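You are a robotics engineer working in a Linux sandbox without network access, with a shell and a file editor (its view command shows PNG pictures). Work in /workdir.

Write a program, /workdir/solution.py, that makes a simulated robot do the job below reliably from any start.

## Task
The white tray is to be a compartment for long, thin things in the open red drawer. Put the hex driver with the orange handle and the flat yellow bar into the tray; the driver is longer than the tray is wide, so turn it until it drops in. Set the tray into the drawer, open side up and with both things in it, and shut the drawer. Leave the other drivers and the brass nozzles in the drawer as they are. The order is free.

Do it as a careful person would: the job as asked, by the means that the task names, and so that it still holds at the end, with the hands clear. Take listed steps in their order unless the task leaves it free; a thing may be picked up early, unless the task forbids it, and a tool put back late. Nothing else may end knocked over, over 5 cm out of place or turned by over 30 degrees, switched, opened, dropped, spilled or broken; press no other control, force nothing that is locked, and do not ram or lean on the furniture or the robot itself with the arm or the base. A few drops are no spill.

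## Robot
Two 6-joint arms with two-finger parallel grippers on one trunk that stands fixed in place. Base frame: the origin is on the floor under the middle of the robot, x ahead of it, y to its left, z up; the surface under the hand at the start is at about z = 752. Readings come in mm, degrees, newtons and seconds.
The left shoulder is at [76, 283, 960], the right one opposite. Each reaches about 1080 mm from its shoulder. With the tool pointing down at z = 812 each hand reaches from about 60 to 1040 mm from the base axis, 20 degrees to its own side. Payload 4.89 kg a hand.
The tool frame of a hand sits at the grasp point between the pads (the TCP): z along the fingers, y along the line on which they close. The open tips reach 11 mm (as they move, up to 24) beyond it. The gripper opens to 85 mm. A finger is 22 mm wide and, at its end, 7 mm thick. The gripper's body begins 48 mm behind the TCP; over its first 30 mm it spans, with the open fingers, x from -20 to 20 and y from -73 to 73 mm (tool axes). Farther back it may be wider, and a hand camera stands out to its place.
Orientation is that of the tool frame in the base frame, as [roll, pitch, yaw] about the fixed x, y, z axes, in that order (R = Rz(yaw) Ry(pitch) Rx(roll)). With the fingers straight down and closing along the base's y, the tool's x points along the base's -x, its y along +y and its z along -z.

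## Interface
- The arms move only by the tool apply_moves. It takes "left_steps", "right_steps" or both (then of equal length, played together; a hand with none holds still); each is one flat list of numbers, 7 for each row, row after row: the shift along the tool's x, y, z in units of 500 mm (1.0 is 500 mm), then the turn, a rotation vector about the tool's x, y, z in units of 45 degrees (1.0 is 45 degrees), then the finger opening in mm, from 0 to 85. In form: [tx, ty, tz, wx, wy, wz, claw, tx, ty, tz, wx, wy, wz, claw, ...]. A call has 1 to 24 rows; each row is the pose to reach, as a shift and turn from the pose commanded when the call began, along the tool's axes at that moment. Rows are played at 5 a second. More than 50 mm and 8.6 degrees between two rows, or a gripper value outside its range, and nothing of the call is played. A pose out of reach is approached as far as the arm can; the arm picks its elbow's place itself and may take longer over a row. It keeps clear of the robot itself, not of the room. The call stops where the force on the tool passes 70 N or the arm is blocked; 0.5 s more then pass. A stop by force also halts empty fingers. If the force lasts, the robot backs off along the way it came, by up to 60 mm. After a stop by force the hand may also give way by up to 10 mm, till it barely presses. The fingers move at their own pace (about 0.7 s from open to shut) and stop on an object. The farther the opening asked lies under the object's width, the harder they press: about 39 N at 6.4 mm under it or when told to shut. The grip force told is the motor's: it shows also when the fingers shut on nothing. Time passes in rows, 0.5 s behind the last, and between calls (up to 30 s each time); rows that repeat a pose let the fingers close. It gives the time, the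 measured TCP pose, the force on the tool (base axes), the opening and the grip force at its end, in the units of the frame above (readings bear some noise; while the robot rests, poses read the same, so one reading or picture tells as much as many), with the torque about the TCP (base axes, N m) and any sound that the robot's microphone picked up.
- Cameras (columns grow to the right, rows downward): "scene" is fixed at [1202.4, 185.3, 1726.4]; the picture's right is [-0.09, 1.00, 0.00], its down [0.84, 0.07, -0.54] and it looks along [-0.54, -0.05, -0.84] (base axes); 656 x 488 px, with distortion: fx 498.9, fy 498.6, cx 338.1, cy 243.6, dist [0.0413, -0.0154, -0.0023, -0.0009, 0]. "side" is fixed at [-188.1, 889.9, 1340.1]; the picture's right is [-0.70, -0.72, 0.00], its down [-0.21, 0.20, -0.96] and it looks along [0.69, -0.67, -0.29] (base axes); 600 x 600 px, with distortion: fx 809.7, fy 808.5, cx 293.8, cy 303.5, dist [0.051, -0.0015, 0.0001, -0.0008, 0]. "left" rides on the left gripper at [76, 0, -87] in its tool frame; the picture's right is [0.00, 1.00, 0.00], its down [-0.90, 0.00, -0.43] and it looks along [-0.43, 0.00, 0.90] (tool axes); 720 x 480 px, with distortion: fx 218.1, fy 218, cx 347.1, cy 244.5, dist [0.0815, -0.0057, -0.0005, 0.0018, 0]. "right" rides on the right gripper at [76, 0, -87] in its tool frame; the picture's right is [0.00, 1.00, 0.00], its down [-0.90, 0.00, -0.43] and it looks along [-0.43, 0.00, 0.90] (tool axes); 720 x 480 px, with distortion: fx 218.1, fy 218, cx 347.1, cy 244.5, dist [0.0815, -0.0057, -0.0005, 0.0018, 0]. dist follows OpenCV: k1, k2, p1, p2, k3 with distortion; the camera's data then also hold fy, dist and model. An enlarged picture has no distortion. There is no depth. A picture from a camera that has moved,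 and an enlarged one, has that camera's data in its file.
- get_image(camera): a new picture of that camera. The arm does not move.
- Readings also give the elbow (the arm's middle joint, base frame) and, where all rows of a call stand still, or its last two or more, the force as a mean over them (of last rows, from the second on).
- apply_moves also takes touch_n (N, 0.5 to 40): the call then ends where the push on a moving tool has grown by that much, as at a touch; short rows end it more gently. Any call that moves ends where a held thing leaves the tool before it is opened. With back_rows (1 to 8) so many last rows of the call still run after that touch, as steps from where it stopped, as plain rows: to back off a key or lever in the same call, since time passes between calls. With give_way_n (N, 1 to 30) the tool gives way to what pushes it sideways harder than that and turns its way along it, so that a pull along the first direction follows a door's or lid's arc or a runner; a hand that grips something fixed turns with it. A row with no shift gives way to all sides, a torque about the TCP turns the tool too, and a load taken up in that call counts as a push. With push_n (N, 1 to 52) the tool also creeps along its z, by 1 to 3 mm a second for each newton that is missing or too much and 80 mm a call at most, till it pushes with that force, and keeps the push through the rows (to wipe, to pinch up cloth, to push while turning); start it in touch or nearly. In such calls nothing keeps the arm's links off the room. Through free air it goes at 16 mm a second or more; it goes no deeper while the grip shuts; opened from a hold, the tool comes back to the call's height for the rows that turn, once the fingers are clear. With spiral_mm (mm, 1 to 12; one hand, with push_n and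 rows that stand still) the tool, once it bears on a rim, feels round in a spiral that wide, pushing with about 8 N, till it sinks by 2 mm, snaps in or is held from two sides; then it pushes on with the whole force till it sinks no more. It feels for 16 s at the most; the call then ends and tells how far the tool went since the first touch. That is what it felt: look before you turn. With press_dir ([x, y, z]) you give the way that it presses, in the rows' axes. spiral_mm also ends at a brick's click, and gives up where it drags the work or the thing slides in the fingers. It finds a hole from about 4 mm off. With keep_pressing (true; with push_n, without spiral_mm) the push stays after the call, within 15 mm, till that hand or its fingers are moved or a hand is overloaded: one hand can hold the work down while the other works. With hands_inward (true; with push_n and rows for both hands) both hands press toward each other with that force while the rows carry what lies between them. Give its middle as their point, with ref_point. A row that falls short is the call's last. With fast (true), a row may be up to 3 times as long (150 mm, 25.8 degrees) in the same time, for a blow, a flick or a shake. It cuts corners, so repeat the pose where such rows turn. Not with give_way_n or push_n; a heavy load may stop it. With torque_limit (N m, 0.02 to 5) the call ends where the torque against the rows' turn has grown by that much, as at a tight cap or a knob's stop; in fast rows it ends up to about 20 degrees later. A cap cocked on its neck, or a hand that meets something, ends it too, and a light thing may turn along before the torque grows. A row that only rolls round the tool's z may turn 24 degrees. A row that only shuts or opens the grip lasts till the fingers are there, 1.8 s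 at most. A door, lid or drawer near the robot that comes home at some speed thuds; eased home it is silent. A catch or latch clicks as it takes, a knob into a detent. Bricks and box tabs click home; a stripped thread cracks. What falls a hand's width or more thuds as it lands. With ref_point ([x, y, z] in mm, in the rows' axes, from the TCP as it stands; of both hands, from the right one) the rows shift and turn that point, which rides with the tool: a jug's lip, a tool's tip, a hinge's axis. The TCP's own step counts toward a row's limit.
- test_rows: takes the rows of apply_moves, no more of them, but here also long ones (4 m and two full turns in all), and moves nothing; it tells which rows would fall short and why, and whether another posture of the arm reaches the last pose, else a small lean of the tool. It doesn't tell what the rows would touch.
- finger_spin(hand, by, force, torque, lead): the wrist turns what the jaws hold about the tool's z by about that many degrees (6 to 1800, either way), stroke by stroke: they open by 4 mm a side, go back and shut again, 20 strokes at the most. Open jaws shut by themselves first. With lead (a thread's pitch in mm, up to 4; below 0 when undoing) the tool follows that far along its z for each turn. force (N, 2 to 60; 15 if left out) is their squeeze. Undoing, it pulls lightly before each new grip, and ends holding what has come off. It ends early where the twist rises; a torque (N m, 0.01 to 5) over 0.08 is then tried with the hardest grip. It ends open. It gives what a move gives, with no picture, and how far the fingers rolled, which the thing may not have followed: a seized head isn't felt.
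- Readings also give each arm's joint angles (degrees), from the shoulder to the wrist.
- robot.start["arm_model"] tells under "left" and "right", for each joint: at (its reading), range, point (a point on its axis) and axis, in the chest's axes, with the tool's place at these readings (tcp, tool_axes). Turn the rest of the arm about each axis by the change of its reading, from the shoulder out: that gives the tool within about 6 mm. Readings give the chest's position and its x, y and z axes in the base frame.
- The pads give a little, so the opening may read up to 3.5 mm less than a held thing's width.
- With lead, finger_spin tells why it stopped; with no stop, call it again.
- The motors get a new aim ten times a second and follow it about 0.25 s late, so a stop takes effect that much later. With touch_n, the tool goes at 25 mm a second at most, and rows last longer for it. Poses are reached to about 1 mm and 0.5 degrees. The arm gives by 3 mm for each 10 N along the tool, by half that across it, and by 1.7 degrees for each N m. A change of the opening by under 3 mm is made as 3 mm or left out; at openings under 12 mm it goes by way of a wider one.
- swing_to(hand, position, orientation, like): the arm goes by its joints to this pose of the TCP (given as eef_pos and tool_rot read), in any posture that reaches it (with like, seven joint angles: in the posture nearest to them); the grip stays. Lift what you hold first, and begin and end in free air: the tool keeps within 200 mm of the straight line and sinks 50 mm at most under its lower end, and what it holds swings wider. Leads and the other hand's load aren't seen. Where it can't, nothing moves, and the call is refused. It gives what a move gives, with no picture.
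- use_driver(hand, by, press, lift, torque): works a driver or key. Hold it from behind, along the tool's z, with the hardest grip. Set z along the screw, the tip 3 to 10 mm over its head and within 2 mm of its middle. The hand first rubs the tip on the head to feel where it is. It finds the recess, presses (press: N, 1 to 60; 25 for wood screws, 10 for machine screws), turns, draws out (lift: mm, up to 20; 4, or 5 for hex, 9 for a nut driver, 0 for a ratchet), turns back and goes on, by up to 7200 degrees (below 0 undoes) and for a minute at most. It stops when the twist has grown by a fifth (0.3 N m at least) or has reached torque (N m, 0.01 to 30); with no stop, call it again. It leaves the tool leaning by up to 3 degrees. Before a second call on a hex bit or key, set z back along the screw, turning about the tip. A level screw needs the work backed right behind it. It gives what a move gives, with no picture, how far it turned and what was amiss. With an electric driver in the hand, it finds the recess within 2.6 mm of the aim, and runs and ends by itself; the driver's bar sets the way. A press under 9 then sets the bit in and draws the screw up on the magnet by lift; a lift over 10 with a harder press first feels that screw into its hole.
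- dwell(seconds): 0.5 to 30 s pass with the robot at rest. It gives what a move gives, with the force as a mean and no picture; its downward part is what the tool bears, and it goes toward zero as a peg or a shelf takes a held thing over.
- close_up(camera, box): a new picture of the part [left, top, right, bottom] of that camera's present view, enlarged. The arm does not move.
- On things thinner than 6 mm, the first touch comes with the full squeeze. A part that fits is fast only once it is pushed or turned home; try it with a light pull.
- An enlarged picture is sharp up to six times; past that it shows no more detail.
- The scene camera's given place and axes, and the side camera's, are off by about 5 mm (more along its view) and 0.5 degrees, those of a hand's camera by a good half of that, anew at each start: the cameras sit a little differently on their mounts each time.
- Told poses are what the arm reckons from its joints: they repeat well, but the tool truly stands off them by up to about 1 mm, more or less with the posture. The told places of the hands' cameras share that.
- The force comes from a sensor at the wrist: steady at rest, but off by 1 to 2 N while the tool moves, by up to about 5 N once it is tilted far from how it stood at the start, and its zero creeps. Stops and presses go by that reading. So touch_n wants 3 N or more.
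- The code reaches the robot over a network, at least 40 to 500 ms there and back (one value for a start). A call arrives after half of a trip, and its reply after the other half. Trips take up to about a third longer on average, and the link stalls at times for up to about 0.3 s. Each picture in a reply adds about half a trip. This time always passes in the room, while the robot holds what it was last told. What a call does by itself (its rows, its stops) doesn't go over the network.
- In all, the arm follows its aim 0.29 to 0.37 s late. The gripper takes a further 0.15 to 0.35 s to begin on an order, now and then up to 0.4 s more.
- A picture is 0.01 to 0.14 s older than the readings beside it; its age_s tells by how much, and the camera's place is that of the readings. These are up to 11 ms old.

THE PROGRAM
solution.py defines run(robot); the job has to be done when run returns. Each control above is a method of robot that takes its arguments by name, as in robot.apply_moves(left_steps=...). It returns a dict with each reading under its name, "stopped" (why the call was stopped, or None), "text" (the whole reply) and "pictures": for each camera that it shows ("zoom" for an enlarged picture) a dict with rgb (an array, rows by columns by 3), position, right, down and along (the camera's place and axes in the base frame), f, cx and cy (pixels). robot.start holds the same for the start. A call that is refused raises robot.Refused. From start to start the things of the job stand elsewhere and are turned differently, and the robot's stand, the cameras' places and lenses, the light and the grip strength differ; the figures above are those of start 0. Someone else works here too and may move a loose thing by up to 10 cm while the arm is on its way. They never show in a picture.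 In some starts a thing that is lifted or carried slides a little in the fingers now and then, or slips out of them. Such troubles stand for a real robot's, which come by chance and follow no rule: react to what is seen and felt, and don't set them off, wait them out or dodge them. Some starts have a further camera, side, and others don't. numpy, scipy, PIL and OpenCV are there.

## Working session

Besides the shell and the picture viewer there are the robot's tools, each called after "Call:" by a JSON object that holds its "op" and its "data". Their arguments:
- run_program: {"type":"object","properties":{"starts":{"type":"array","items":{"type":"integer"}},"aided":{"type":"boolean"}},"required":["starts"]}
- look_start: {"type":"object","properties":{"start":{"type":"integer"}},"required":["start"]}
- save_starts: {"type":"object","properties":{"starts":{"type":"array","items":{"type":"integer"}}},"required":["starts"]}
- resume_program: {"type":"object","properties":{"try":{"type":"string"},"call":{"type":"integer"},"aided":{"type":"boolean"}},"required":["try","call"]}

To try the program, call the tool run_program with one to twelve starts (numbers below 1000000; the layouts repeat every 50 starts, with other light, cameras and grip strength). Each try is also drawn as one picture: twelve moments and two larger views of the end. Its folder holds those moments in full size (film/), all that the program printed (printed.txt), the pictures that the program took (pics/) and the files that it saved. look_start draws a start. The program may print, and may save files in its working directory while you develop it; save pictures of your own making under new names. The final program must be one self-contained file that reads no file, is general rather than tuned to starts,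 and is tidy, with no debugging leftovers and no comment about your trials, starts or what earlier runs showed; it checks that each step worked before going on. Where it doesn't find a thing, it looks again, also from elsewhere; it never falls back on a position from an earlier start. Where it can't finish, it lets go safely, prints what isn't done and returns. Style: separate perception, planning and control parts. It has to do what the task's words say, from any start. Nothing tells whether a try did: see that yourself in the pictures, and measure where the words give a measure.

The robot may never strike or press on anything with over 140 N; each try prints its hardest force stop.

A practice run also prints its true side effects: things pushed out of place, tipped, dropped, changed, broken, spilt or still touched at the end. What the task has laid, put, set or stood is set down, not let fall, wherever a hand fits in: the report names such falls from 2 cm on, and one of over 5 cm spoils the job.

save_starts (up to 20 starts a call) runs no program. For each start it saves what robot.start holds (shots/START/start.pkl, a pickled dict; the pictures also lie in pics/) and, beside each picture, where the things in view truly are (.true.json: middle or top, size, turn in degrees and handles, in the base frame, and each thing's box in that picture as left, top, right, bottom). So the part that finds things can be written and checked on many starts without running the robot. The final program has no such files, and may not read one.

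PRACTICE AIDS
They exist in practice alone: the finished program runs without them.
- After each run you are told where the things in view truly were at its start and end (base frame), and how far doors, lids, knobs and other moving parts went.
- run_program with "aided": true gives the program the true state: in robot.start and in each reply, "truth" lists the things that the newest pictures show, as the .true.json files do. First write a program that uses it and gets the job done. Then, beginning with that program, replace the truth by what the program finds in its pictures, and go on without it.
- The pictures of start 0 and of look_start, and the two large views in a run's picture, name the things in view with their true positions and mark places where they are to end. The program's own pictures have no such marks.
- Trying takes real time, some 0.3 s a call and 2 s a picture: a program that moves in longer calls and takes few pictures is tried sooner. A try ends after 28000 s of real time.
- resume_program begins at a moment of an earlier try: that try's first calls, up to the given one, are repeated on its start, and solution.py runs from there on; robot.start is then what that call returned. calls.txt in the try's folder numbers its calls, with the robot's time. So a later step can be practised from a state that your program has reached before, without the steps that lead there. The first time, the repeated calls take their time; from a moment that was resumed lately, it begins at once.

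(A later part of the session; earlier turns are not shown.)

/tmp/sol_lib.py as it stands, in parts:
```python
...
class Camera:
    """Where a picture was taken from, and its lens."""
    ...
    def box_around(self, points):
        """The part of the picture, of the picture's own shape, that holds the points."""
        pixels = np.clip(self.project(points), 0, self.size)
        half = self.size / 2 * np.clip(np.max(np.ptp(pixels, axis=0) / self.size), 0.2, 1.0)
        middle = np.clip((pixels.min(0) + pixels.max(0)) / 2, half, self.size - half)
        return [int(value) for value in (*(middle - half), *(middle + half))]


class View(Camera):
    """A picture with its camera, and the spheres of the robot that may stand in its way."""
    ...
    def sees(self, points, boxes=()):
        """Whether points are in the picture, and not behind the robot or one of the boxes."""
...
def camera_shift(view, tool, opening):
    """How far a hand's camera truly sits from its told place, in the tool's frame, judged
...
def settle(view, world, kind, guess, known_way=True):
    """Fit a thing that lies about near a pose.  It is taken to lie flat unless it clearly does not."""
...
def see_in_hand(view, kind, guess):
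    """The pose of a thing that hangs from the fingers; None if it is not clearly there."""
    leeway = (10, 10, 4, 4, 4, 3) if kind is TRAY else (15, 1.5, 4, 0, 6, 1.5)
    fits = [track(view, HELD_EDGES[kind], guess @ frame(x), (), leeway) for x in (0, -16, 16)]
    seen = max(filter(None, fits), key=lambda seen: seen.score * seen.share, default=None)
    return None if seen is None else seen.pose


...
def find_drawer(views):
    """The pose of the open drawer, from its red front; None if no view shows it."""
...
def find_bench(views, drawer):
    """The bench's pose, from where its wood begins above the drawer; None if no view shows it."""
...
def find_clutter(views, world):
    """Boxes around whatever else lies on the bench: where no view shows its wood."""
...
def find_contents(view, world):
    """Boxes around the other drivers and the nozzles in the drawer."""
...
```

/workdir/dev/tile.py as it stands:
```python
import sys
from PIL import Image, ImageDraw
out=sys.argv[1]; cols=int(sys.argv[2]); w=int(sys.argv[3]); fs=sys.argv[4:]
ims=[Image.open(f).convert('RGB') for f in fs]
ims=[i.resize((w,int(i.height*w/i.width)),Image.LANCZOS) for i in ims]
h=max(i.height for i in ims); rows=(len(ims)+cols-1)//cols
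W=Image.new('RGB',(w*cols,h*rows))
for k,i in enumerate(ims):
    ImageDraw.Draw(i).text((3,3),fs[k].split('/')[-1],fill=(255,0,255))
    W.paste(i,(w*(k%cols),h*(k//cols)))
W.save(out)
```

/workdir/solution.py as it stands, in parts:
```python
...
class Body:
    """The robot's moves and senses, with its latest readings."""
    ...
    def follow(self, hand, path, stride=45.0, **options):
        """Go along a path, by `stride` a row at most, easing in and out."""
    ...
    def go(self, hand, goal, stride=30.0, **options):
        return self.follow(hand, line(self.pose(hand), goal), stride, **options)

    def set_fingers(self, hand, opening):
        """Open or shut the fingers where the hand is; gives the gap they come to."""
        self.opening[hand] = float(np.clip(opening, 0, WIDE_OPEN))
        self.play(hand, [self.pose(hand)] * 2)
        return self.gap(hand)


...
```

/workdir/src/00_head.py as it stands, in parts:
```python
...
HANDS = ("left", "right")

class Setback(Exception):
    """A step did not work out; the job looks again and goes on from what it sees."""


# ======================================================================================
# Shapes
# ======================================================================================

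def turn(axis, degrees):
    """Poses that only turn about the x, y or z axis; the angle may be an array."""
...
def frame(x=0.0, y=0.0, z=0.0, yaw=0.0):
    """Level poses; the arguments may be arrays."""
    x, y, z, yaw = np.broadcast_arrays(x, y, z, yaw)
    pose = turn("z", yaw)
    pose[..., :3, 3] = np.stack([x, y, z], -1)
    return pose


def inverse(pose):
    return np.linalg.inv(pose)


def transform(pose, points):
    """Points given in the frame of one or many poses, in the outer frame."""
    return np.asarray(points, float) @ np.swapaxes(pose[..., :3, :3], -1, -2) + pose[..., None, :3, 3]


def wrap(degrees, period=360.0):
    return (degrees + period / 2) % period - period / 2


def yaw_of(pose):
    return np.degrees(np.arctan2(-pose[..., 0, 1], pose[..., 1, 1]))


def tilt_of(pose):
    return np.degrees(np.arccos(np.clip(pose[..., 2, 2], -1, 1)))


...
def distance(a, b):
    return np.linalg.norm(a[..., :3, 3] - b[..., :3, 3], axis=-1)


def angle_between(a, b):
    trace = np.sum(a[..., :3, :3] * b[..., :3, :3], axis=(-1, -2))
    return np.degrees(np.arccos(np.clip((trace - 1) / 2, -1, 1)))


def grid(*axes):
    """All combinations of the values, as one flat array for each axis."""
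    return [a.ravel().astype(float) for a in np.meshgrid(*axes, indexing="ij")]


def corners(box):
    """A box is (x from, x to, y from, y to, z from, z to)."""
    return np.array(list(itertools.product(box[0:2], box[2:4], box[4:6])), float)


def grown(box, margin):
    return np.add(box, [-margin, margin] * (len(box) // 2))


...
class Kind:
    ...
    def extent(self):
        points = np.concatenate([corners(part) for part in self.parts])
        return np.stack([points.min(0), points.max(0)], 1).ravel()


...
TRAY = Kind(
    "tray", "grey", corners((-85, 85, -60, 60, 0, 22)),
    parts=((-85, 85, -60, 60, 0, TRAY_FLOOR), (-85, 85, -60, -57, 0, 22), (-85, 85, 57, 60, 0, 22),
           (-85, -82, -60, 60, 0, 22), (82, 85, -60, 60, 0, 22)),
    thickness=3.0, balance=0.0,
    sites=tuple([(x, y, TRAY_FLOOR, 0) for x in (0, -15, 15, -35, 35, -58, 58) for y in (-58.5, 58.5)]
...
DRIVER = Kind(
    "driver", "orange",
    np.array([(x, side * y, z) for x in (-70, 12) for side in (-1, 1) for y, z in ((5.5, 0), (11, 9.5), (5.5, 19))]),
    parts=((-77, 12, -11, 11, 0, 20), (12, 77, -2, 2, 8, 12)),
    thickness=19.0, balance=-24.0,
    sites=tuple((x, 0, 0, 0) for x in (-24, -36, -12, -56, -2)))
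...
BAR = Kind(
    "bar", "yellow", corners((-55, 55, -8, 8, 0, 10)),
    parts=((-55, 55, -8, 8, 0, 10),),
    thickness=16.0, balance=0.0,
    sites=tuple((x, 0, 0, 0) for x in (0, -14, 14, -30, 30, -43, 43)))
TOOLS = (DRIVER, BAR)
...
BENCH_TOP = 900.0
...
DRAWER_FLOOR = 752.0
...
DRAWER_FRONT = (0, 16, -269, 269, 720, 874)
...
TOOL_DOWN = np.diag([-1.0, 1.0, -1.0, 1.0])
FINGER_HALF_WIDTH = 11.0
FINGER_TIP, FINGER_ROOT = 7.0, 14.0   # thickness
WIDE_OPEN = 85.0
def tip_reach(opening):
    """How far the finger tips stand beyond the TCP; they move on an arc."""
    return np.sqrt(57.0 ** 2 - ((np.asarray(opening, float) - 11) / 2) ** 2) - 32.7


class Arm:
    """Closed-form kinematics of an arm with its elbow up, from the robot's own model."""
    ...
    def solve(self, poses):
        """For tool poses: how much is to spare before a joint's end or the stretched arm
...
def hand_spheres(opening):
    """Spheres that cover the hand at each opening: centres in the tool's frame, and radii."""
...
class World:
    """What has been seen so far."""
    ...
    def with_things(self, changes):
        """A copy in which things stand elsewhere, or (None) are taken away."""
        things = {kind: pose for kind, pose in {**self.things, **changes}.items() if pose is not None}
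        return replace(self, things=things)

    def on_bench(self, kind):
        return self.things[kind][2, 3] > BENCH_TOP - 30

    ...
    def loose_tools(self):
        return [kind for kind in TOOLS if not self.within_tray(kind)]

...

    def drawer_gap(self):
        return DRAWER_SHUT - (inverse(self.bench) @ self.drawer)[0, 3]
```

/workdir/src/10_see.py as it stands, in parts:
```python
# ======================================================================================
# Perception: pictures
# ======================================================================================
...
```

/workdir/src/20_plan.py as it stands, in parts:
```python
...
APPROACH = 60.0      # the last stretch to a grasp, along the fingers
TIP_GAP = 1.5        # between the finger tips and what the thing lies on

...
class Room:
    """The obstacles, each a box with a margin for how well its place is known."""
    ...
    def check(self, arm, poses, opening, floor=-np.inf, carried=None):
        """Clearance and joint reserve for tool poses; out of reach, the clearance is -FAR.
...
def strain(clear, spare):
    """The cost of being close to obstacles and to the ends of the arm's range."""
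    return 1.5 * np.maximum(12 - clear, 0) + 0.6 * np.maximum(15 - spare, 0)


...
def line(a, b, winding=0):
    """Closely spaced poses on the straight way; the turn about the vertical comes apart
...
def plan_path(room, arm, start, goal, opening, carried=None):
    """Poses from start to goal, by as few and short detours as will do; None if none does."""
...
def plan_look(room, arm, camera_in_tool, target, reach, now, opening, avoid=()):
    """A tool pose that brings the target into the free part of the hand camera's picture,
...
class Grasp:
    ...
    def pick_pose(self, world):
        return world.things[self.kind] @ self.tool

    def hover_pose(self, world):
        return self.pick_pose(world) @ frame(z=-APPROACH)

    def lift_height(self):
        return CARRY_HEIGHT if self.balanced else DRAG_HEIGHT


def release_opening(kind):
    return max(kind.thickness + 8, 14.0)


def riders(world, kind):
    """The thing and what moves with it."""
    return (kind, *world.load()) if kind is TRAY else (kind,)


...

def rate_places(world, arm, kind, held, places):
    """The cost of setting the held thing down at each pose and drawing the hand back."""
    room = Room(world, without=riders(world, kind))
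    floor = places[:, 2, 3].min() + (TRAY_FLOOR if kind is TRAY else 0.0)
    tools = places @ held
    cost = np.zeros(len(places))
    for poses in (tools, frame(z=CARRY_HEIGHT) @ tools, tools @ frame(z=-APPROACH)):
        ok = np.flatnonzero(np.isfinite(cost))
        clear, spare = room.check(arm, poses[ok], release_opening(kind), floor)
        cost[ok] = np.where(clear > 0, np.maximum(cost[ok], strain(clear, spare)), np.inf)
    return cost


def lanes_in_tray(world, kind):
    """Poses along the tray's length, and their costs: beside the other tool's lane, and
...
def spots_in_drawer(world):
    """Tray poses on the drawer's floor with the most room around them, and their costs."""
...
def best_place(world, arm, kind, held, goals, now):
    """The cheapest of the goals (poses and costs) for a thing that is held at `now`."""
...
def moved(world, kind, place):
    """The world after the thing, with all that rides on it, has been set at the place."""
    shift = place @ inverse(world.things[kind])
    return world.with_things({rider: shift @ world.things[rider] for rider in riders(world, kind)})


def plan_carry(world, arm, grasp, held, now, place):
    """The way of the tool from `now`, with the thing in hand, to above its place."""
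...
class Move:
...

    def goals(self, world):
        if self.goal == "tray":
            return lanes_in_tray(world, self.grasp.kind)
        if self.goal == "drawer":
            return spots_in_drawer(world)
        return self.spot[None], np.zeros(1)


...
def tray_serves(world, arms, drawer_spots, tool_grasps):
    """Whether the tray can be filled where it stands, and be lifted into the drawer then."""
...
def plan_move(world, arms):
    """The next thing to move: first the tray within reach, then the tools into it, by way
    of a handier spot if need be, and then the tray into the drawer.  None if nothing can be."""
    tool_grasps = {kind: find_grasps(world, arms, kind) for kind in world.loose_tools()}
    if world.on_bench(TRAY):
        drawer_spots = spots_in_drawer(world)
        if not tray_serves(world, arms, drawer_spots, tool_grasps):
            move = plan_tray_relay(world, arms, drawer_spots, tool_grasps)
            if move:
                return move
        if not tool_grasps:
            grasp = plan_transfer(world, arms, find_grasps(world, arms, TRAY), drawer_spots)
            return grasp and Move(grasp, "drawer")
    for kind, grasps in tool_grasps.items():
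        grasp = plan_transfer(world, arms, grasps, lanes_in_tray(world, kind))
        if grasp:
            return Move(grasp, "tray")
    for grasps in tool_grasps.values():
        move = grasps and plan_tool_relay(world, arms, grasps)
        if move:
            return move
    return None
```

```bash
cd /workdir; python3 - <<'E'
p=open('src/20_plan.py').read()
p=p.replace('''def rate_places(''','''def still_fits(world, arm, grasp):
    """Whether a grasp holds good after the things have been seen anew."""
    poses = np.array([grasp.pick_pose(world), frame(z=grasp.lift_height()) @ grasp.pick_pose(world),
                      grasp.pick_pose(world) @ frame(z=-APPROACH / 3), grasp.hover_pose(world)])
    floor = world.things[grasp.kind][2, 3] + grasp.floor
    return Room(world, without=(grasp.kind,)).check(arm, poses, grasp.opening, floor)[0].min() > -1.0


def rate_places(''')
p=p.replace('''    if world.on_bench(TRAY):
        drawer_spots = spots_in_drawer(world)
        if not tray_serves(''','''    if not world.tray_stowed():
        drawer_spots = spots_in_drawer(world)
        if world.on_bench(TRAY) and not tray_serves(''')
p=p.rstrip('\n')+'''


def plan_push(world, arms):
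    """The hand to shut the drawer with, and its pose in the drawer's frame as the shut
    fingers touch the front.  None if neither hand gets all the way."""
    y, lean, yaw = grid(np.arange(-150, 151, 30), (22, 30, 14), (0, -20, 20))
    pushes = frame(0, y, DRAWER_FRONT[5] - 32, yaw) @ TOOL_DOWN @ turn("y", -lean) @ frame(z=-tip_reach(0))
    tips = corners((-FINGER_HALF_WIDTH, FINGER_HALF_WIDTH, -FINGER_TIP, FINGER_TIP, tip_reach(0), tip_reach(0)))
    pushes[:, 0, 3] -= transform(pushes, tips)[..., 0].max(1)
    costs = []
    for arm in arms.values():
        cost = 0.05 * np.abs(y) + 0.3 * np.abs(lean - 22) + 0.2 * np.abs(yaw)
        for travel in np.linspace(0, world.drawer_gap(), 4):
            drawer = world.drawer @ frame(travel)
            room = Room(replace(world, drawer=drawer, things={}, contents=[]))
            clear, spare = room.check(arm, drawer @ frame(-PUSH_RUN_UP) @ pushes, 0.0)
            touching = room.check(arm, drawer @ frame(-4) @ pushes, 0.0)
            cost = cost + np.where(np.minimum(clear, touching[0]) > 2, strain(clear, spare), np.inf)
        costs.append(cost)
    hand, index = np.unravel_index(np.argmin(costs), np.shape(costs))
    return (list(arms)[hand], pushes[index]) if np.isfinite(np.min(costs)) else None


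'''
p=p.replace("TIP_GAP = 1.5 ","PUSH_RUN_UP = 22.0   # before the fingers meet the drawer's front\nTIP_GAP = 1.5 ")
open('src/20_plan.py','w').write(p)
h=open('src/00_head.py').read()
h=h.replace('''    def drawer_gap(self):''','''    def tray_stowed(self):
        """Whether the tray stands level on the drawer's floor."""
        pose = self.things[TRAY]
        return bool(abs(pose[2, 3] - DRAWER_FLOOR) < 6 and tilt_of(pose) < 3)

    def drawer_gap(self):''')
h=h.replace('''class Setback(Exception):
    """A step did not work out; the job looks again and goes on from what it sees."""
''','''class Setback(Exception):
    """A step did not work out; the job looks again and goes on from what it sees."""


class Stuck(Exception):
    """The job cannot be brought any further."""
''')
open('src/00_head.py','w').write(h)
E
cat > src/40_job.py <<'E'
class Eyes:
    """Takes pictures; the hands' cameras are corrected by what they see of the fingers."""

    def __init__(self, body, arms):
        self.body, self.arms = body, arms
        self.cameras = {name: Camera(picture) for name, picture in body.robot.start["pictures"].items()}
        self.mounts = {hand: inverse(body.pose(hand)) @ self.cameras[hand].pose for hand in HANDS}
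        self.shifts = {hand: np.zeros(3) for hand in HANDS}

    def view(self, name):
        return self.prepare(name, self.body.robot.get_image(camera=name)["pictures"][name], whole=True)

    def close_up(self, hand, points):
        camera = self.cameras[hand]
        camera.pose = self.body.pose(hand) @ self.mounts[hand]
        reply = self.body.robot.close_up(camera=hand, box=camera.box_around(points))
        return self.prepare(hand, reply["pictures"]["zoom"], whole=False)

    def prepare(self, name, picture, whole):
        view = View(picture)
        if name in HANDS:
            tool, gap = self.body.pose(name), self.body.gap(name)
            shift = camera_shift(view, tool, gap) if whole and gap > WIDE_OPEN - 5 else None
            self.shifts[name] = self.shifts[name] if shift is None else shift
            view.pose[:3, 3] += tool[:3, :3] @ self.shifts[name]
        for hand, arm in self.arms.items():
            tool = self.body.pose(hand)
            centres, radii = hand_spheres(np.array(self.body.gap(hand)))
            view.spheres += (*zip(transform(tool, centres), radii), *zip(arm.solve(tool[None])[2][0], Arm.RADII))
        return view


# ======================================================================================
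# The job
# ======================================================================================

class Job:
    MOST_SETBACKS = 12
    MOST_MOVES = 24
    OVERVIEWS = ((190, 250), (170, -130))                         # on the bench
    FURTHER_VIEWS = ((330, 60), (110, 480), (110, -400), (60, 60))

    def __init__(self, robot):
        self.body = Body(robot)
        self.arms = {hand: Arm(robot.start, hand) for hand in HANDS}
        self.eyes = Eyes(self.body, self.arms)
        self.world = World()
        self.looks = []   # poses from which the hands have looked in vain
        self.shut = False

    def run(self):
        setbacks = 0
        for _ in range(self.MOST_MOVES):
            try:
                self.step()
            except Setback as setback:
                print(f"Setback: {setback}.")
                setbacks += 1
                if setbacks > self.MOST_SETBACKS:
                    raise Stuck("too many steps have failed") from setback
                self.let_go()
            if self.shut:
                return
        raise Stuck("too many moves were needed")

    def step(self):
        if self.world.bench is None:
            self.survey()
        for kind in (TRAY, *TOOLS):
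            if kind not in self.world.things:
                self.locate(kind)
        if self.world.tray_stowed() and not self.world.loose_tools():
            self.shut_drawer()
            return
        move = plan_move(self.world, self.arms)
        if move is None:
            self.looks += [self.body.pose(hand) for hand in HANDS]
            self.survey_bench()
            raise Setback("no way was found to take the next thing")
        self.take(move.grasp)
        self.deliver(move)

    def unfinished(self):
        """What is not known to be done."""
        world = self.world
        left = [f"the {kind.name} is not in the tray" for kind in world.loose_tools()]
        left += [] if TRAY in world.things and world.tray_stowed() else ["the tray is not in the drawer"]
        return left + ([] if self.shut else ["the drawer is not shut"])

    # ---- Moving through free air ----

    def travel(self, hand, goal, opening):
        body = self.body
        path = plan_path(Room(self.world), self.arms[hand], body.pose(hand), goal, max(opening, body.gap(hand)))
        if path is None:
            raise Setback(f"the {hand} hand has no free way")
        body.opening[hand] = opening
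        self.arrive(hand, path, 45.0)

    def arrive(self, hand, path, stride):
        stopped = self.body.follow(hand, path, stride)
        if stopped or distance(self.body.pose(hand), path[-1]) > 6:
            raise Setback(f"the {hand} hand did not get through ({stopped or 'out of reach'})")

    def park(self, hand):
        goal = frame(340, 600 * self.arms[hand].side, 1150) @ TOOL_DOWN
        if distance(self.body.pose(hand), goal) > 30:
            self.travel(hand, goal, WIDE_OPEN)

    def make_way(self, hand):
        self.park(HANDS[1 - HANDS.index(hand)])

    # ---- Looking ----

    def look_at(self, target, reach):
        """Bring a hand's camera over a point, the nearer hand if it can; gives that hand."""
        def farness(hand):
            return np.linalg.norm(self.arms[hand].base - target) + 0.3 * distance(self.body.pose(hand), frame(*target))

        for hand in sorted(HANDS, key=farness):
            goal = plan_look(Room(self.world), self.arms[hand], self.eyes.mounts[hand], target, reach,
                             self.body.pose(hand), WIDE_OPEN, self.looks)
            if goal is not None:
                self.make_way(hand)
                self.travel(hand, goal, WIDE_OPEN)
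                return hand
        return None

    def survey(self):
        """Find the drawer and the bench, roughly at first, and then all that lies about."""
        views = [self.eyes.prepare(name, picture, whole=True)
                 for name, picture in self.body.robot.start["pictures"].items()]
        for x in (None, 380, 480):
            if x is not None:
                for hand, arm in self.arms.items():
                    self.travel(hand, frame(x, 200 * arm.side, 1200) @ TOOL_DOWN, WIDE_OPEN)
                views = [self.eyes.view(name) for name in self.eyes.cameras]
            if self.place_furniture(views):
                break
        else:
            raise Stuck("the open drawer was not found")
        self.survey_drawer()
        self.survey_bench()

    def place_furniture(self, views):
        drawer = find_drawer(views)
        bench = None if drawer is None else find_bench(views, drawer)
        if bench is not None:
            self.world.drawer, self.world.bench = drawer, bench
        return bench is not None

    def survey_drawer(self):
        world = self.world
        hand = self.look_at(transform(world.drawer, [(0.5 * world.drawer_gap(), 0, DRAWER_FLOOR + 60)])[0], 440)
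        view = hand and self.eyes.view(hand)
        if not view or not self.place_furniture([view]):
            raise Setback("the drawer does not show from above")
        world.contents = find_contents(view, world)

    def survey_bench(self):
        world, views, grains = self.world, [], {}
        for x, y in self.OVERVIEWS:
            hand = self.look_at(transform(world.bench, [(x, y, BENCH_TOP)])[0], 380)
            if hand is None:
                continue
            views.append(self.eyes.view(hand))
            for kind in (TRAY, *TOOLS):
                seen = search(views[-1], world, kind)
                grain = seen and np.linalg.norm(seen.pose[:3, 3] - views[-1].position) / seen.share
                if seen and grain < grains.get(kind, np.inf):
                    world.things[kind], grains[kind] = seen.pose, grain
                    self.refresh(self.close_up(hand, [kind]), [kind], known_way=False)
        for kind in (TRAY, *TOOLS):
            if kind not in world.things:
                self.locate(kind)
        world.clutter = find_clutter(views, world)

    def locate(self, kind):
        """Search for a thing: where any camera glimpses it, and then everywhere."""
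        world = self.world
        glimpses = (search(self.eyes.view(name), world, kind) for name in self.eyes.cameras)
        sweep = [*transform(world.bench, [(x, y, BENCH_TOP) for x, y in self.OVERVIEWS + self.FURTHER_VIEWS]),
                 *transform(world.drawer, [(world.drawer_gap() / 2, y, DRAWER_FLOOR) for y in (120, -120)])]
        for target in itertools.chain((seen.pose[:3, 3] for seen in glimpses if seen), sweep, sweep):
            hand = self.look_at(target, 270)
            seen = hand and search(self.eyes.view(hand), world, kind)
            if seen and np.linalg.norm(seen.pose[:3, 3] - target) > 90:
                hand = self.look_at(seen.pose[:3, 3], 270) or hand
                seen = search(self.eyes.view(hand), world, kind) or seen
            if seen:
                world.things[kind] = seen.pose
                self.refresh(self.close_up(hand, [kind]), [kind], known_way=False)
                self.looks.clear()
                return
            self.looks += [self.body.pose(hand)] if hand else []
        raise Stuck(f"the {kind.name} was not found")

    def close_up(self, hand, kinds):
        return self.eyes.close_up(hand, np.concatenate([
            transform(self.world.things[kind], corners(grown(kind.extent, 18))) for kind in kinds]))

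    def refresh(self, view, kinds, known_way=True):
        """Bring the things up to date with a view; gives those that were not where expected."""
        missed = []
        for kind in kinds:
            seen = settle(view, self.world, kind, self.world.things[kind], known_way)
            if seen and seen.share > 0.35:
                self.world.things[kind] = seen.pose
            else:
                missed.append(kind)
        return missed

    def inspect(self, hand, kinds, view=None):
        """Look closely at things.  Those that have gone are searched for, or else forgotten."""
        missed = self.refresh(view or self.close_up(hand, kinds), kinds)
        if missed:
            view = self.eyes.view(hand)
            for kind in missed:
                seen = search(view, self.world, kind)
                self.world = self.world.with_things({kind: seen and seen.pose})
        lost = [kind.name for kind in kinds if kind not in self.world.things]
        if lost:
            raise Setback(f"the {' and the '.join(lost)} cannot be seen where expected")

    # ---- Handling ----

    def holds(self, hand, kind):
        return abs(self.body.gap(hand) - kind.thickness) < (1.8 if kind is TRAY else 3.6)

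    def take(self, grasp):
        """Come down on a thing, shut the fingers on it and lift it."""
        body, hand, kind = self.body, grasp.hand, grasp.kind
        self.make_way(hand)
        for _ in range(4):
            hover = grasp.hover_pose(self.world)
            self.travel(hand, hover, grasp.opening)
            self.inspect(hand, list(riders(self.world, kind)))
            if not still_fits(self.world, self.arms[hand], grasp):
                raise Setback(f"the {kind.name} cannot be taken as planned")
            if distance(hover, grasp.hover_pose(self.world)) < 15:
                break
        else:
            raise Setback(f"the {kind.name} does not stay put")
        pick = grasp.pick_pose(self.world)
        body.go(hand, pick @ frame(z=-0.65 * APPROACH))
        body.go(hand, pick, touch_n=6)
        if distance(body.pose(hand), pick) > 4:
            raise Setback(f"the fingers met something above the {kind.name}")
        body.set_fingers(hand, 0)
        if not self.holds(hand, kind):
            raise Setback(f"the fingers missed the {kind.name}")
        self.arrive(hand, line(body.pose(hand), frame(z=grasp.lift_height()) @ body.pose(hand)), 12.0)

    def check_hold(self, grasp, held, also=()):
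        """Make sure of the grip and measure it.  Gives the tool in the thing's frame, and the view."""
        hand, kind = grasp.hand, grasp.kind
        if not self.holds(hand, kind):
            raise Setback(f"the {kind.name} has slipped out of the fingers")
        tool = self.body.pose(hand)
        self.world = moved(self.world, kind, tool @ inverse(held))
        view = self.close_up(hand, [kind, *also])
        pose = see_in_hand(view, kind, self.world.things[kind])
        if pose is not None:
            self.world = moved(self.world, kind, pose)
        return inverse(self.world.things[kind]) @ tool, view

    def deliver(self, move):
        """Carry the held thing to its goal, set it down and look at the result."""
        grasp, body = move.grasp, self.body
        hand, kind, arm = grasp.hand, grasp.kind, self.arms[grasp.hand]
        held, _ = self.check_hold(grasp, grasp.held)
        place, tries = None, 0
        while tries < 6:
            tries += 1
            before, place = place, best_place(self.world, arm, kind, held, move.goals(self.world, place), body.pose(hand))[0]
            path = None if place is None else plan_carry(self.world, arm, grasp, held, body.pose(hand), place)
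            if path is None:
                raise Setback(f"the {kind.name} cannot be brought to its place")
            near = before is not None and distance(path[0], path[-1]) < 8 and angle_between(path[0], path[-1]) < 4
            self.arrive(hand, path, 30.0)
            if near and self.lower(hand, kind, place @ held):
                break
            held, view = self.check_hold(grasp, held, [TRAY] * (move.goal == "tray"))
            if move.goal == "tray":
                self.inspect(hand, [TRAY], view)
        else:
            raise Setback(f"the {kind.name} does not go down into its place")
        self.world = moved(self.world, kind, place)
        self.release(hand, release_opening(kind))
        self.inspect(hand, list(dict.fromkeys([TRAY] * (move.goal == "tray") + list(riders(self.world, kind)))))

    def lower(self, hand, kind, goal):
        """Set the held thing down by touch.  If it comes to rest too high, lift it again."""
        above = self.body.pose(hand)
        self.body.go(hand, frame(z=-10) @ goal, touch_n=4)
        if not self.holds(hand, kind):
            raise Setback(f"the {kind.name} has slipped out of the fingers")
        if self.body.pose(hand)[2, 3] < goal[2, 3] + 7:
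            return True
        self.body.go(hand, above, 12.0)
        return False

    def release(self, hand, opening):
        self.body.set_fingers(hand, opening)
        self.body.go(hand, self.body.pose(hand) @ frame(z=-APPROACH), 15.0)

    def let_go(self):
        """Set down whatever a hand holds, and get the fingers clear."""
        for hand in HANDS:
            if self.body.opening[hand] == 0 and self.body.gap(hand) > 1:
                self.body.go(hand, frame(z=-200) @ self.body.pose(hand), touch_n=4)
                self.release(hand, self.body.gap(hand) + 10)

    def shut_drawer(self):
        body, world = self.body, self.world
        plan = plan_push(world, self.arms)
        if plan is None:
            raise Stuck("neither hand can push the drawer home")
        hand, push = plan
        self.make_way(hand)
        start = world.drawer @ frame(-PUSH_RUN_UP) @ push
        self.travel(hand, frame(z=70) @ start, 0.0)
        self.arrive(hand, line(body.pose(hand), start), 20.0)
        gap = world.drawer_gap()
        for travel, stride, force in ((8, 2.0, 12), (gap - 14, 5.0, 12), (gap + 14, 1.0, 10)):
            stopped = body.follow(hand, line(body.pose(hand), world.drawer @ frame(travel) @ push), stride, touch_n=force)
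            if stopped:
                break
        travelled = (inverse(world.drawer) @ body.pose(hand) @ inverse(push))[0, 3]
        world.drawer = world.drawer @ frame(max(travelled, 0))
        body.go(hand, world.drawer @ frame(-2 * PUSH_RUN_UP) @ push, 15.0)
        if not stopped or gap - travelled > 9:
            raise Stuck(f"the drawer stopped {gap - travelled:.0f} mm short of home")
        self.shut = True


def run(robot):
    job = Job(robot)
    try:
        job.run()
    except (Stuck, robot.Refused) as trouble:
        job.let_go()
        print(f"Gave up: {trouble}. Not done: {'; '.join(job.unfinished())}.")
    else:
        print("Done: both things lie in the tray, the tray is in the drawer, and the drawer is shut.")
    for hand in HANDS:
        try:
            job.park(hand)
        except (Setback, robot.Refused) as trouble:
            print(f"Not parked: {trouble}.")
E
python3 - <<'E'
p=open('/workdir/src/20_plan.py').read()
p=p.replace('''    def goals(self, world):
        if self.goal == "tray":
            return lanes_in_tray(world, self.grasp.kind)
        if self.goal == "drawer":
            return spots_in_drawer(world)
        return self.spot[None], np.zeros(1)
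''','''    def goals(self, world, chosen=None):
        """The poses that will do and their costs, which favour the one chosen before."""
        if self.goal == "bench":
            return self.spot[None], np.zeros(1)
        places, cost = lanes_in_tray(world, self.grasp.kind) if self.goal == "tray" else spots_in_drawer(world)
        if chosen is not None:
            cost = cost + np.minimum(2 * distance(places, chosen) + angle_between(places, chosen), 25)
        return places, cost
''')
open('/workdir/src/20_plan.py','w').write(p)
E
cat > dev/spy.py <<'E'


# ---- development only ----
import time as _time
np.set_printoptions(suppress=True, precision=1, linewidth=200)
_truth = {}
_names = {'sorting tray': TRAY, 'hex driver': DRIVER, 'test bar': BAR}
class _Spy:
    def __init__(s, robot): s._r = robot; s.n = 0; s.t = 0; s.keep(robot.start)
    def keep(s, r):
        s.t = r.get('time_s', s.t)
        t = r.get('truth'); t = t['things'] if isinstance(t, dict) else t
        if t and r.get('pictures'):
            _truth.clear()
            for x in t:
                if x['name'] in _names: _truth.setdefault(_names[x['name']], []).append(x)
    def __getattr__(s, a):
        f = getattr(s._r, a)
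        if a in ('start', 'Refused'): return f
        def g(**k):
            r = f(**k); s.n += 1; s.keep(r)
            if a == 'apply_moves':
                h = 'left' if 'left_steps' in k else 'right'
                ex = [l for l in r['text'].split('\n') if not l.startswith(('left', 'right', 'chest', 'time'))]
                if ex: print(f'   #{s.n} t{s.t} {h}', r[h + '_eef_pos'], 'F', r[h + '_contact_force'], 'gap', r[h + '_finger_gap'], [e[:110] for e in ex])
            return r
        return g
def _err(kind, pose):
    c = transform(pose, [(0, 0, kind.extent[5] / 2)])[0]
    o = f'{kind.name} {c} yaw {yaw_of(pose):.1f} tilt {tilt_of(pose):.1f}'
    if kind in _truth:
        x = min(_truth[kind], key=lambda x: np.linalg.norm(c - x['centre']))
        e = (c - x['centre']) @ pose[:3, :3]
        o += f"  ERR {e} yaw {wrap(yaw_of(pose) - x['yaw'], 360 if kind is DRIVER else 180):.1f} truetilt {x['tilt']}"
    return o
def _wrapf(name, after):
    f = globals()[name]
    def g(*a, **k):
        r = f(*a, **k); after(r, *a, **k); return r
    globals()[name] = g
_depth = [0]
_search = search
def search(view, world, kind):
    _depth[0] += 1; r = _search(view, world, kind); _depth[0] -= 1
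    print(f'   #{_spy.n} search', kind.name + ' none' if r is None else _err(kind, r.pose) + f' sc {r.score:.2f} sh {r.share:.2f}'); return r
_wrapf('settle', lambda r, view, world, kind, *a, **k: _depth[0] or print(f'   #{_spy.n} settle', kind.name + ' none' if r is None else _err(kind, r.pose) + f' sc {r.score:.2f} sh {r.share:.2f}'))
_wrapf('see_in_hand', lambda r, view, kind, guess: print(f'   #{_spy.n} in hand', kind.name + ' none' if r is None else _err(kind, r) + f' moved {(inverse(guess) @ r)[:3, 3]}'))
_wrapf('camera_shift', lambda r, *a: print(f'   #{_spy.n} shift', r))
_wrapf('find_drawer', lambda r, *a: print(f'   #{_spy.n} drawer', None if r is None else (r[:2, 3], round(float(yaw_of(r)), 2))))
_wrapf('find_bench', lambda r, *a: print(f'   #{_spy.n} bench', None if r is None else r[:2, 3]))
_wrapf('find_clutter', lambda r, v, w: print('   clutter', [(*(inverse(w.bench) @ p)[:2, 3].astype(int).tolist(), int(b[1]), int(b[3])) for p, b in r]))
_wrapf('find_contents', lambda r, v, w: print('   contents', [(*(inverse(w.drawer) @ p)[:2, 3].astype(int).tolist(), int(yaw_of(p)), int(b[1]), int(b[3])) for p, b in r]))
def _desc(m, *a):
    if not m: print('MOVE none'); return
    g = m.grasp
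    print(f"MOVE #{_spy.n} t{_spy.t} {g.hand} {g.kind.name} -> {m.goal} tilt {np.degrees(np.arccos(-g.tool[2, 2])):.0f} skew {angle_between(g.tool, g.held):.0f} cant {np.degrees(np.arcsin(g.tool[2, 1])):.0f} at {(g.tool @ frame(z=24))[:2, 3].round(0)} open {g.opening:.0f} bal {int(g.balanced)} cost {g.cost:.0f}")
_wrapf('plan_move', _desc)
_lower = Job.lower
def _lower2(s, hand, kind, goal):
    r = _lower(s, hand, kind, goal); print(f'   #{_spy.n} lower', r, (s.body.pose(hand) - goal)[:3, 3]); return r
Job.lower = _lower2
_run = run
def run(robot):
    global _spy
    _spy = _Spy(robot); t = _time.process_time(); _run(_spy); print('calls', _spy.n, 'time', _spy.t, 'cpu', round(_time.process_time() - t))
E
cat > b.sh <<'E'
#!/bin/bash
cd /workdir; cat src/[0-9]*.py "$@" > solution.py; python3 -c "import ast;ast.parse(open('solution.py').read())"; python3 -m pyflakes solution.py 2>/dev/null; wc -l solution.py
E
chmod +x b.sh; ./b.sh dev/spy.py
```

```text
1734 solution.py
```

Call:
{"op": "run_program", "data": {"starts": [0], "aided": true}}

```text
start 0: the program ran to its end; ended at 219 s after 83 calls; force stops 0; side effects: none; picture: runs/007_start0/film.png
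truly, at the start (base frame, mm): hex driver middle [1020.0, 121.0, 910.0], turned 95.0 degrees; white sorting tray top [859.0, 187.0, 903.0], turned -91.0 degrees; test bar middle [748.0, 88.0, 905.0], turned 90.0 degrees; sorting tray middle [859.0, 187.0, 911.0], turned -91.0 degrees; inside of the third island drawer top [594.0, 17.0, 752.0], turned -90.0 degrees; third island drawer middle [536.0, 17.0, 784.0], slid to 300.0 (shut 0.0, open 312.0); brass nozzle middle [548.0, -103.0, 762.0], turned -84.0 degrees; brass nozzle middle [549.0, -64.0, 762.0], turned -76.0 degrees; brass nozzle middle [547.0, -157.0, 762.0], turned -104.0 degrees; hex driver middle [647.0, 132.0, 762.0], turned -77.0 degrees; brass nozzle middle [548.0, -193.0, 762.0], turned -77.0 degrees; brass nozzle middle [548.0, -10.0, 762.0], turned -97.0 degrees; hex driver middle [456.0, 137.0, 762.0], turned -78.0 degrees
truly, at the end (base frame, mm): hex driver middle [842.0, 190.0, 913.0], turned 89.0 degrees; white sorting tray top [859.0, 187.0, 903.0], turned -91.0 degrees; test bar middle [748.0, 88.0, 905.0], turned 90.0 degrees; sorting tray middle [859.0, 187.0, 911.0], turned -91.0 degrees; inside of the third island drawer top [594.0, 17.0, 752.0], turned -90.0 degrees; third island drawer middle [536.0, 17.0, 784.0], slid to 300.0 (shut 0.0, open 312.0)
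truly, parts that move: third island drawer slides from 0 (shut) to 312 (open) mm: 300 at the start, 300 to 300 on the way, 300 at the end; white printer model dial turns from 0 (shut) to 60 (open) degrees: -0 at the start, -0 to -0 on the way, -0 at the end; white printer gantry slides from -100 (shut) to 10 (open) mm: -0 at the start, -0 to -0 on the way, -0 at the end; white printer print head slides from -90 (shut) to 90 (open) mm: 0 at the start, 0 to 0 on the way, 0 at the end; white printer bed carriage slides from -50 (shut) to 30 (open) mm: -0 at the start, -0 to -0 on the way, -0 at the end; third pull-out board slides from 0 (shut) to 300 (open) mm: 0 at the start, 0 to 0 on the way, 0 at the end; second island drawer slides from 0 (shut) to 312 (open) mm: 0 at the start, 0 to 0 on the way, 0 at the end; second pull-out board slides from 0 (shut) to 300 (open) mm: 0 at the start, 0 to 0 on the way, 0 at the end
0.7 truetilt 0 sc 0.99 sh 1.00
   #12 shift [-2.9 -0.6 -1.7]
   #12 search tray none
   #12 search driver none
   #12 search bar [749.2  89.7 905. ] yaw 90.2 tilt 0.0  ERR [ 1.7 -1.2  0. ] yaw 0.2 truetilt 0 sc 0.99 sh 1.00
   clutter [(478, 565, 27, 16), (369, 505, 68, 41), (431, 356, 16, 12), (369, 298, 26, 17), (513, 267, 27, 18), (472, 111, 23, 17)]
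MOVE #12 t26.7 left driver -> tray tilt 45 skew 24 cant 0 at [-30.  -3.] open 62 bal 1 cost 53
   #15 settle driver [1020.5  118.8  910. ] yaw 94.3 tilt 0.0  ERR [-2.3 -0.4  0. ] yaw -0.7 truetilt 0 sc 0.82 sh 1.00
   #20 in hand driver [1010.   116.7  945. ] yaw 118.1 tilt 2.6  ERR [-0.8 -0.8 -1. ] yaw -0.9 truetilt 1 moved [ 1.9  0.2 -0.8]
   #22 in hand driver [841.2 187.2 948.7] yaw 89.8 tilt 0.6  ERR [-1.8 -0.2 -2.3] yaw -0.2 truetilt 3 moved [-0.7  0.9 -0.7]
   #22 settle tray [858.5 187.7 911. ] yaw 89.2 tilt 0.0  ERR [0.7 0.5 0. ] yaw 0.2 truetilt 0 sc 0.98 sh 0.39
   #24 t57.0 left [842.0, 174.6, 929.7] F [1.9, -2.4, 0.8] gap 19.1 ['stopped in row 3 (left hand): the force on the tool changed by as much as was asked; the commanded pose now li']
   #24 lower True [-0.2  0.3 -1.7]
   #27 settle tray [858.7 187.5 911. ] yaw 89.3 tilt 0.0  ERR [0.5 0.3 0. ] yaw 0.3 truetilt 0 sc 0.94 sh 0.62
   #27 settle driver none
   #28 search driver none
Setback: the driver cannot be seen where expected.
   #29 search driver none
   #30 shift None
   #30 search driver none
   #31 search driver none
   #32 search driver none
   #34 shift [-1.8 -1.8 -3.4]
   #34 search driver none
   #37 shift None
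   #37 search driver none
   #39 shift [-2.5 -0.2 -1.5]
   #39 search driver none
   #43 shift [-1.1 -1.6 -3.8]
   #43 search driver none
   #47 shift None
   #47 search driver none
   #50 shift [-1.6 -1.1 -3.3]
   #50 search driver none
   #52 shift [-1.7 -1.  -3.6]
   #52 search driver none
   #55 shift None
   #55 search driver none
   #59 shift [-1.2 -1.7 -3.4]
   #59 search driver none
   #63 shift None
   #63 search driver none
   #65 shift [-1.5  0.6 -0.9]
   #65 search driver none
   #68 shift [-1.7 -2.2 -3.2]
   #68 search driver none
   #71 shift [-2.6  0.5 -2.2]
   #71 search driver none
   #75 shift None
   #75 search driver none
   #77 shift [-1.6 -1.1 -3.6]
   #77 search driver none
   #81 shift None
   #81 search driver none
Gave up: the driver was not found. Not done: the driver is not in the tray; the bar is not in the tray; the tray is not in the drawer; the drawer is not shut.
calls 83 time 219.3 cpu 15
```

```bash
cd /workdir; head -30 runs/007_start0/printed.txt; ls runs/007_start0/pics | grep png | head -30 | tr '\n' ' '; P=runs/007_start0/pics;  python3 dev/tile.py v/r7.png 3 640 $(ls $P/*.png | sed -n 5,16p)
```

```text
   #0 shift [-2.8 -0.4 -1.8]
   #0 shift [-2.  -1.2 -3.1]
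   #0 drawer (array([377.2,  17.7]), 0.0)
   #0 bench [676.2  17.7]
   #3 shift [-1.8 -0.3 -2.1]
   #3 drawer (array([374. ,  19.5]), -0.25)
   #3 bench [673.   18.2]
   contents [(78, 120, -78, 77, 11), (269, 115, -77, 77, 11), (172, -29, 179, 5, 4), (172, -82, 179, 6, 5), (172, -120, 89, 6, 6), (171, -175, 89, 6, 6), (171, -211, 89, 6, 6)]
   #6 shift [-1.8 -1.3 -3.5]
   #6 search tray [859.4 186.7 911. ] yaw 89.4 tilt 0.0  ERR [-0.3 -0.4  0. ] yaw 0.4 truetilt 0 sc 1.00 sh 1.00
   #7 settle tray [858.6 187.  911. ] yaw 89.3 tilt 0.0  ERR [-0.   0.4  0. ] yaw 0.3 truetilt 0 sc 1.00 sh 1.00
   #7 search driver [1018.2  118.8  910. ] yaw 96.0 tilt 0.0  ERR [-2.1  2.   0. ] yaw 1.0 truetilt 0 sc 1.00 sh 1.00
   #8 settle driver [1019.2  122.2  910. ] yaw 96.1 tilt 0.0  ERR [1.3 0.6 0. ] yaw 1.1 truetilt 0 sc 0.80 sh 1.00
   #8 search bar [748.1  86.7 905. ] yaw 90.8 tilt 0.0  ERR [-1.3 -0.1  0. ] yaw 0.8 truetilt 0 sc 1.00 sh 1.00
   #9 settle bar [748.3  86.6 905. ] yaw 90.7 tilt 0.0  ERR [-1.4 -0.2  0. ] yaw 0.7 truetilt 0 sc 0.99 sh 1.00
   #12 shift [-2.9 -0.6 -1.7]
   #12 search tray none
   #12 search driver none
   #12 search bar [749.2  89.7 905. ] yaw 90.2 tilt 0.0  ERR [ 1.7 -1.2  0. ] yaw 0.2 truetilt 0 sc 0.99 sh 1.00
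   clutter [(478, 565, 27, 16), (369, 505, 68, 41), (431, 356, 16, 12), (369, 298, 26, 17), (513, 267, 27, 18), (472, 111, 23, 17)]
MOVE #12 t26.7 left driver -> tray tilt 45 skew 24 cant 0 at [-30.  -3.] open 62 bal 1 cost 53
   #15 settle driver [1020.5  118.8  910. ] yaw 94.3 tilt 0.0  ERR [-2.3 -0.4  0. ] yaw -0.7 truetilt 0 sc 0.82 sh 1.00
   #20 in hand driver [1010.   116.7  945. ] yaw 118.1 tilt 2.6  ERR [-0.8 -0.8 -1. ] yaw -0.9 truetilt 1 moved [ 1.9  0.2 -0.8]
   #22 in hand driver [841.2 187.2 948.7] yaw 89.8 tilt 0.6  ERR [-1.8 -0.2 -2.3] yaw -0.2 truetilt 3 moved [-0.7  0.9 -0.7]
   #22 settle tray [858.5 187.7 911. ] yaw 89.2 tilt 0.0  ERR [0.7 0.5 0. ] yaw 0.2 truetilt 0 sc 0.98 sh 0.39
   #24 t57.0 left [842.0, 174.6, 929.7] F [1.9, -2.4, 0.8] gap 19.1 ['stopped in row 3 (left hand): the force on the tool changed by as much as was asked; the commanded pose now li']
   #24 lower True [-0.2  0.3 -1.7]
   #27 settle tray [858.7 187.5 911. ] yaw 89.3 tilt 0.0  ERR [0.5 0.3 0. ] yaw 0.3 truetilt 0 sc 0.94 sh 0.62
   #27 settle driver none
   #28 search driver none
000_left.png 000_right.png 000_scene.png 000_side.png 003_right.png 008_left.png 009_zoom.png 010_zoom.png 011_zoom.png 015_right.png 021_zoom.png 027_zoom.png 030_zoom.png 036_zoom.png 037_left.png 038_scene.png 039_right.png 040_left.png 041_side.png 044_left.png 048_right.png 051_right.png 057_left.png 062_right.png 066_left.png 069_left.png 073_right.png 078_left.png 084_right.png 086_right.png 
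```

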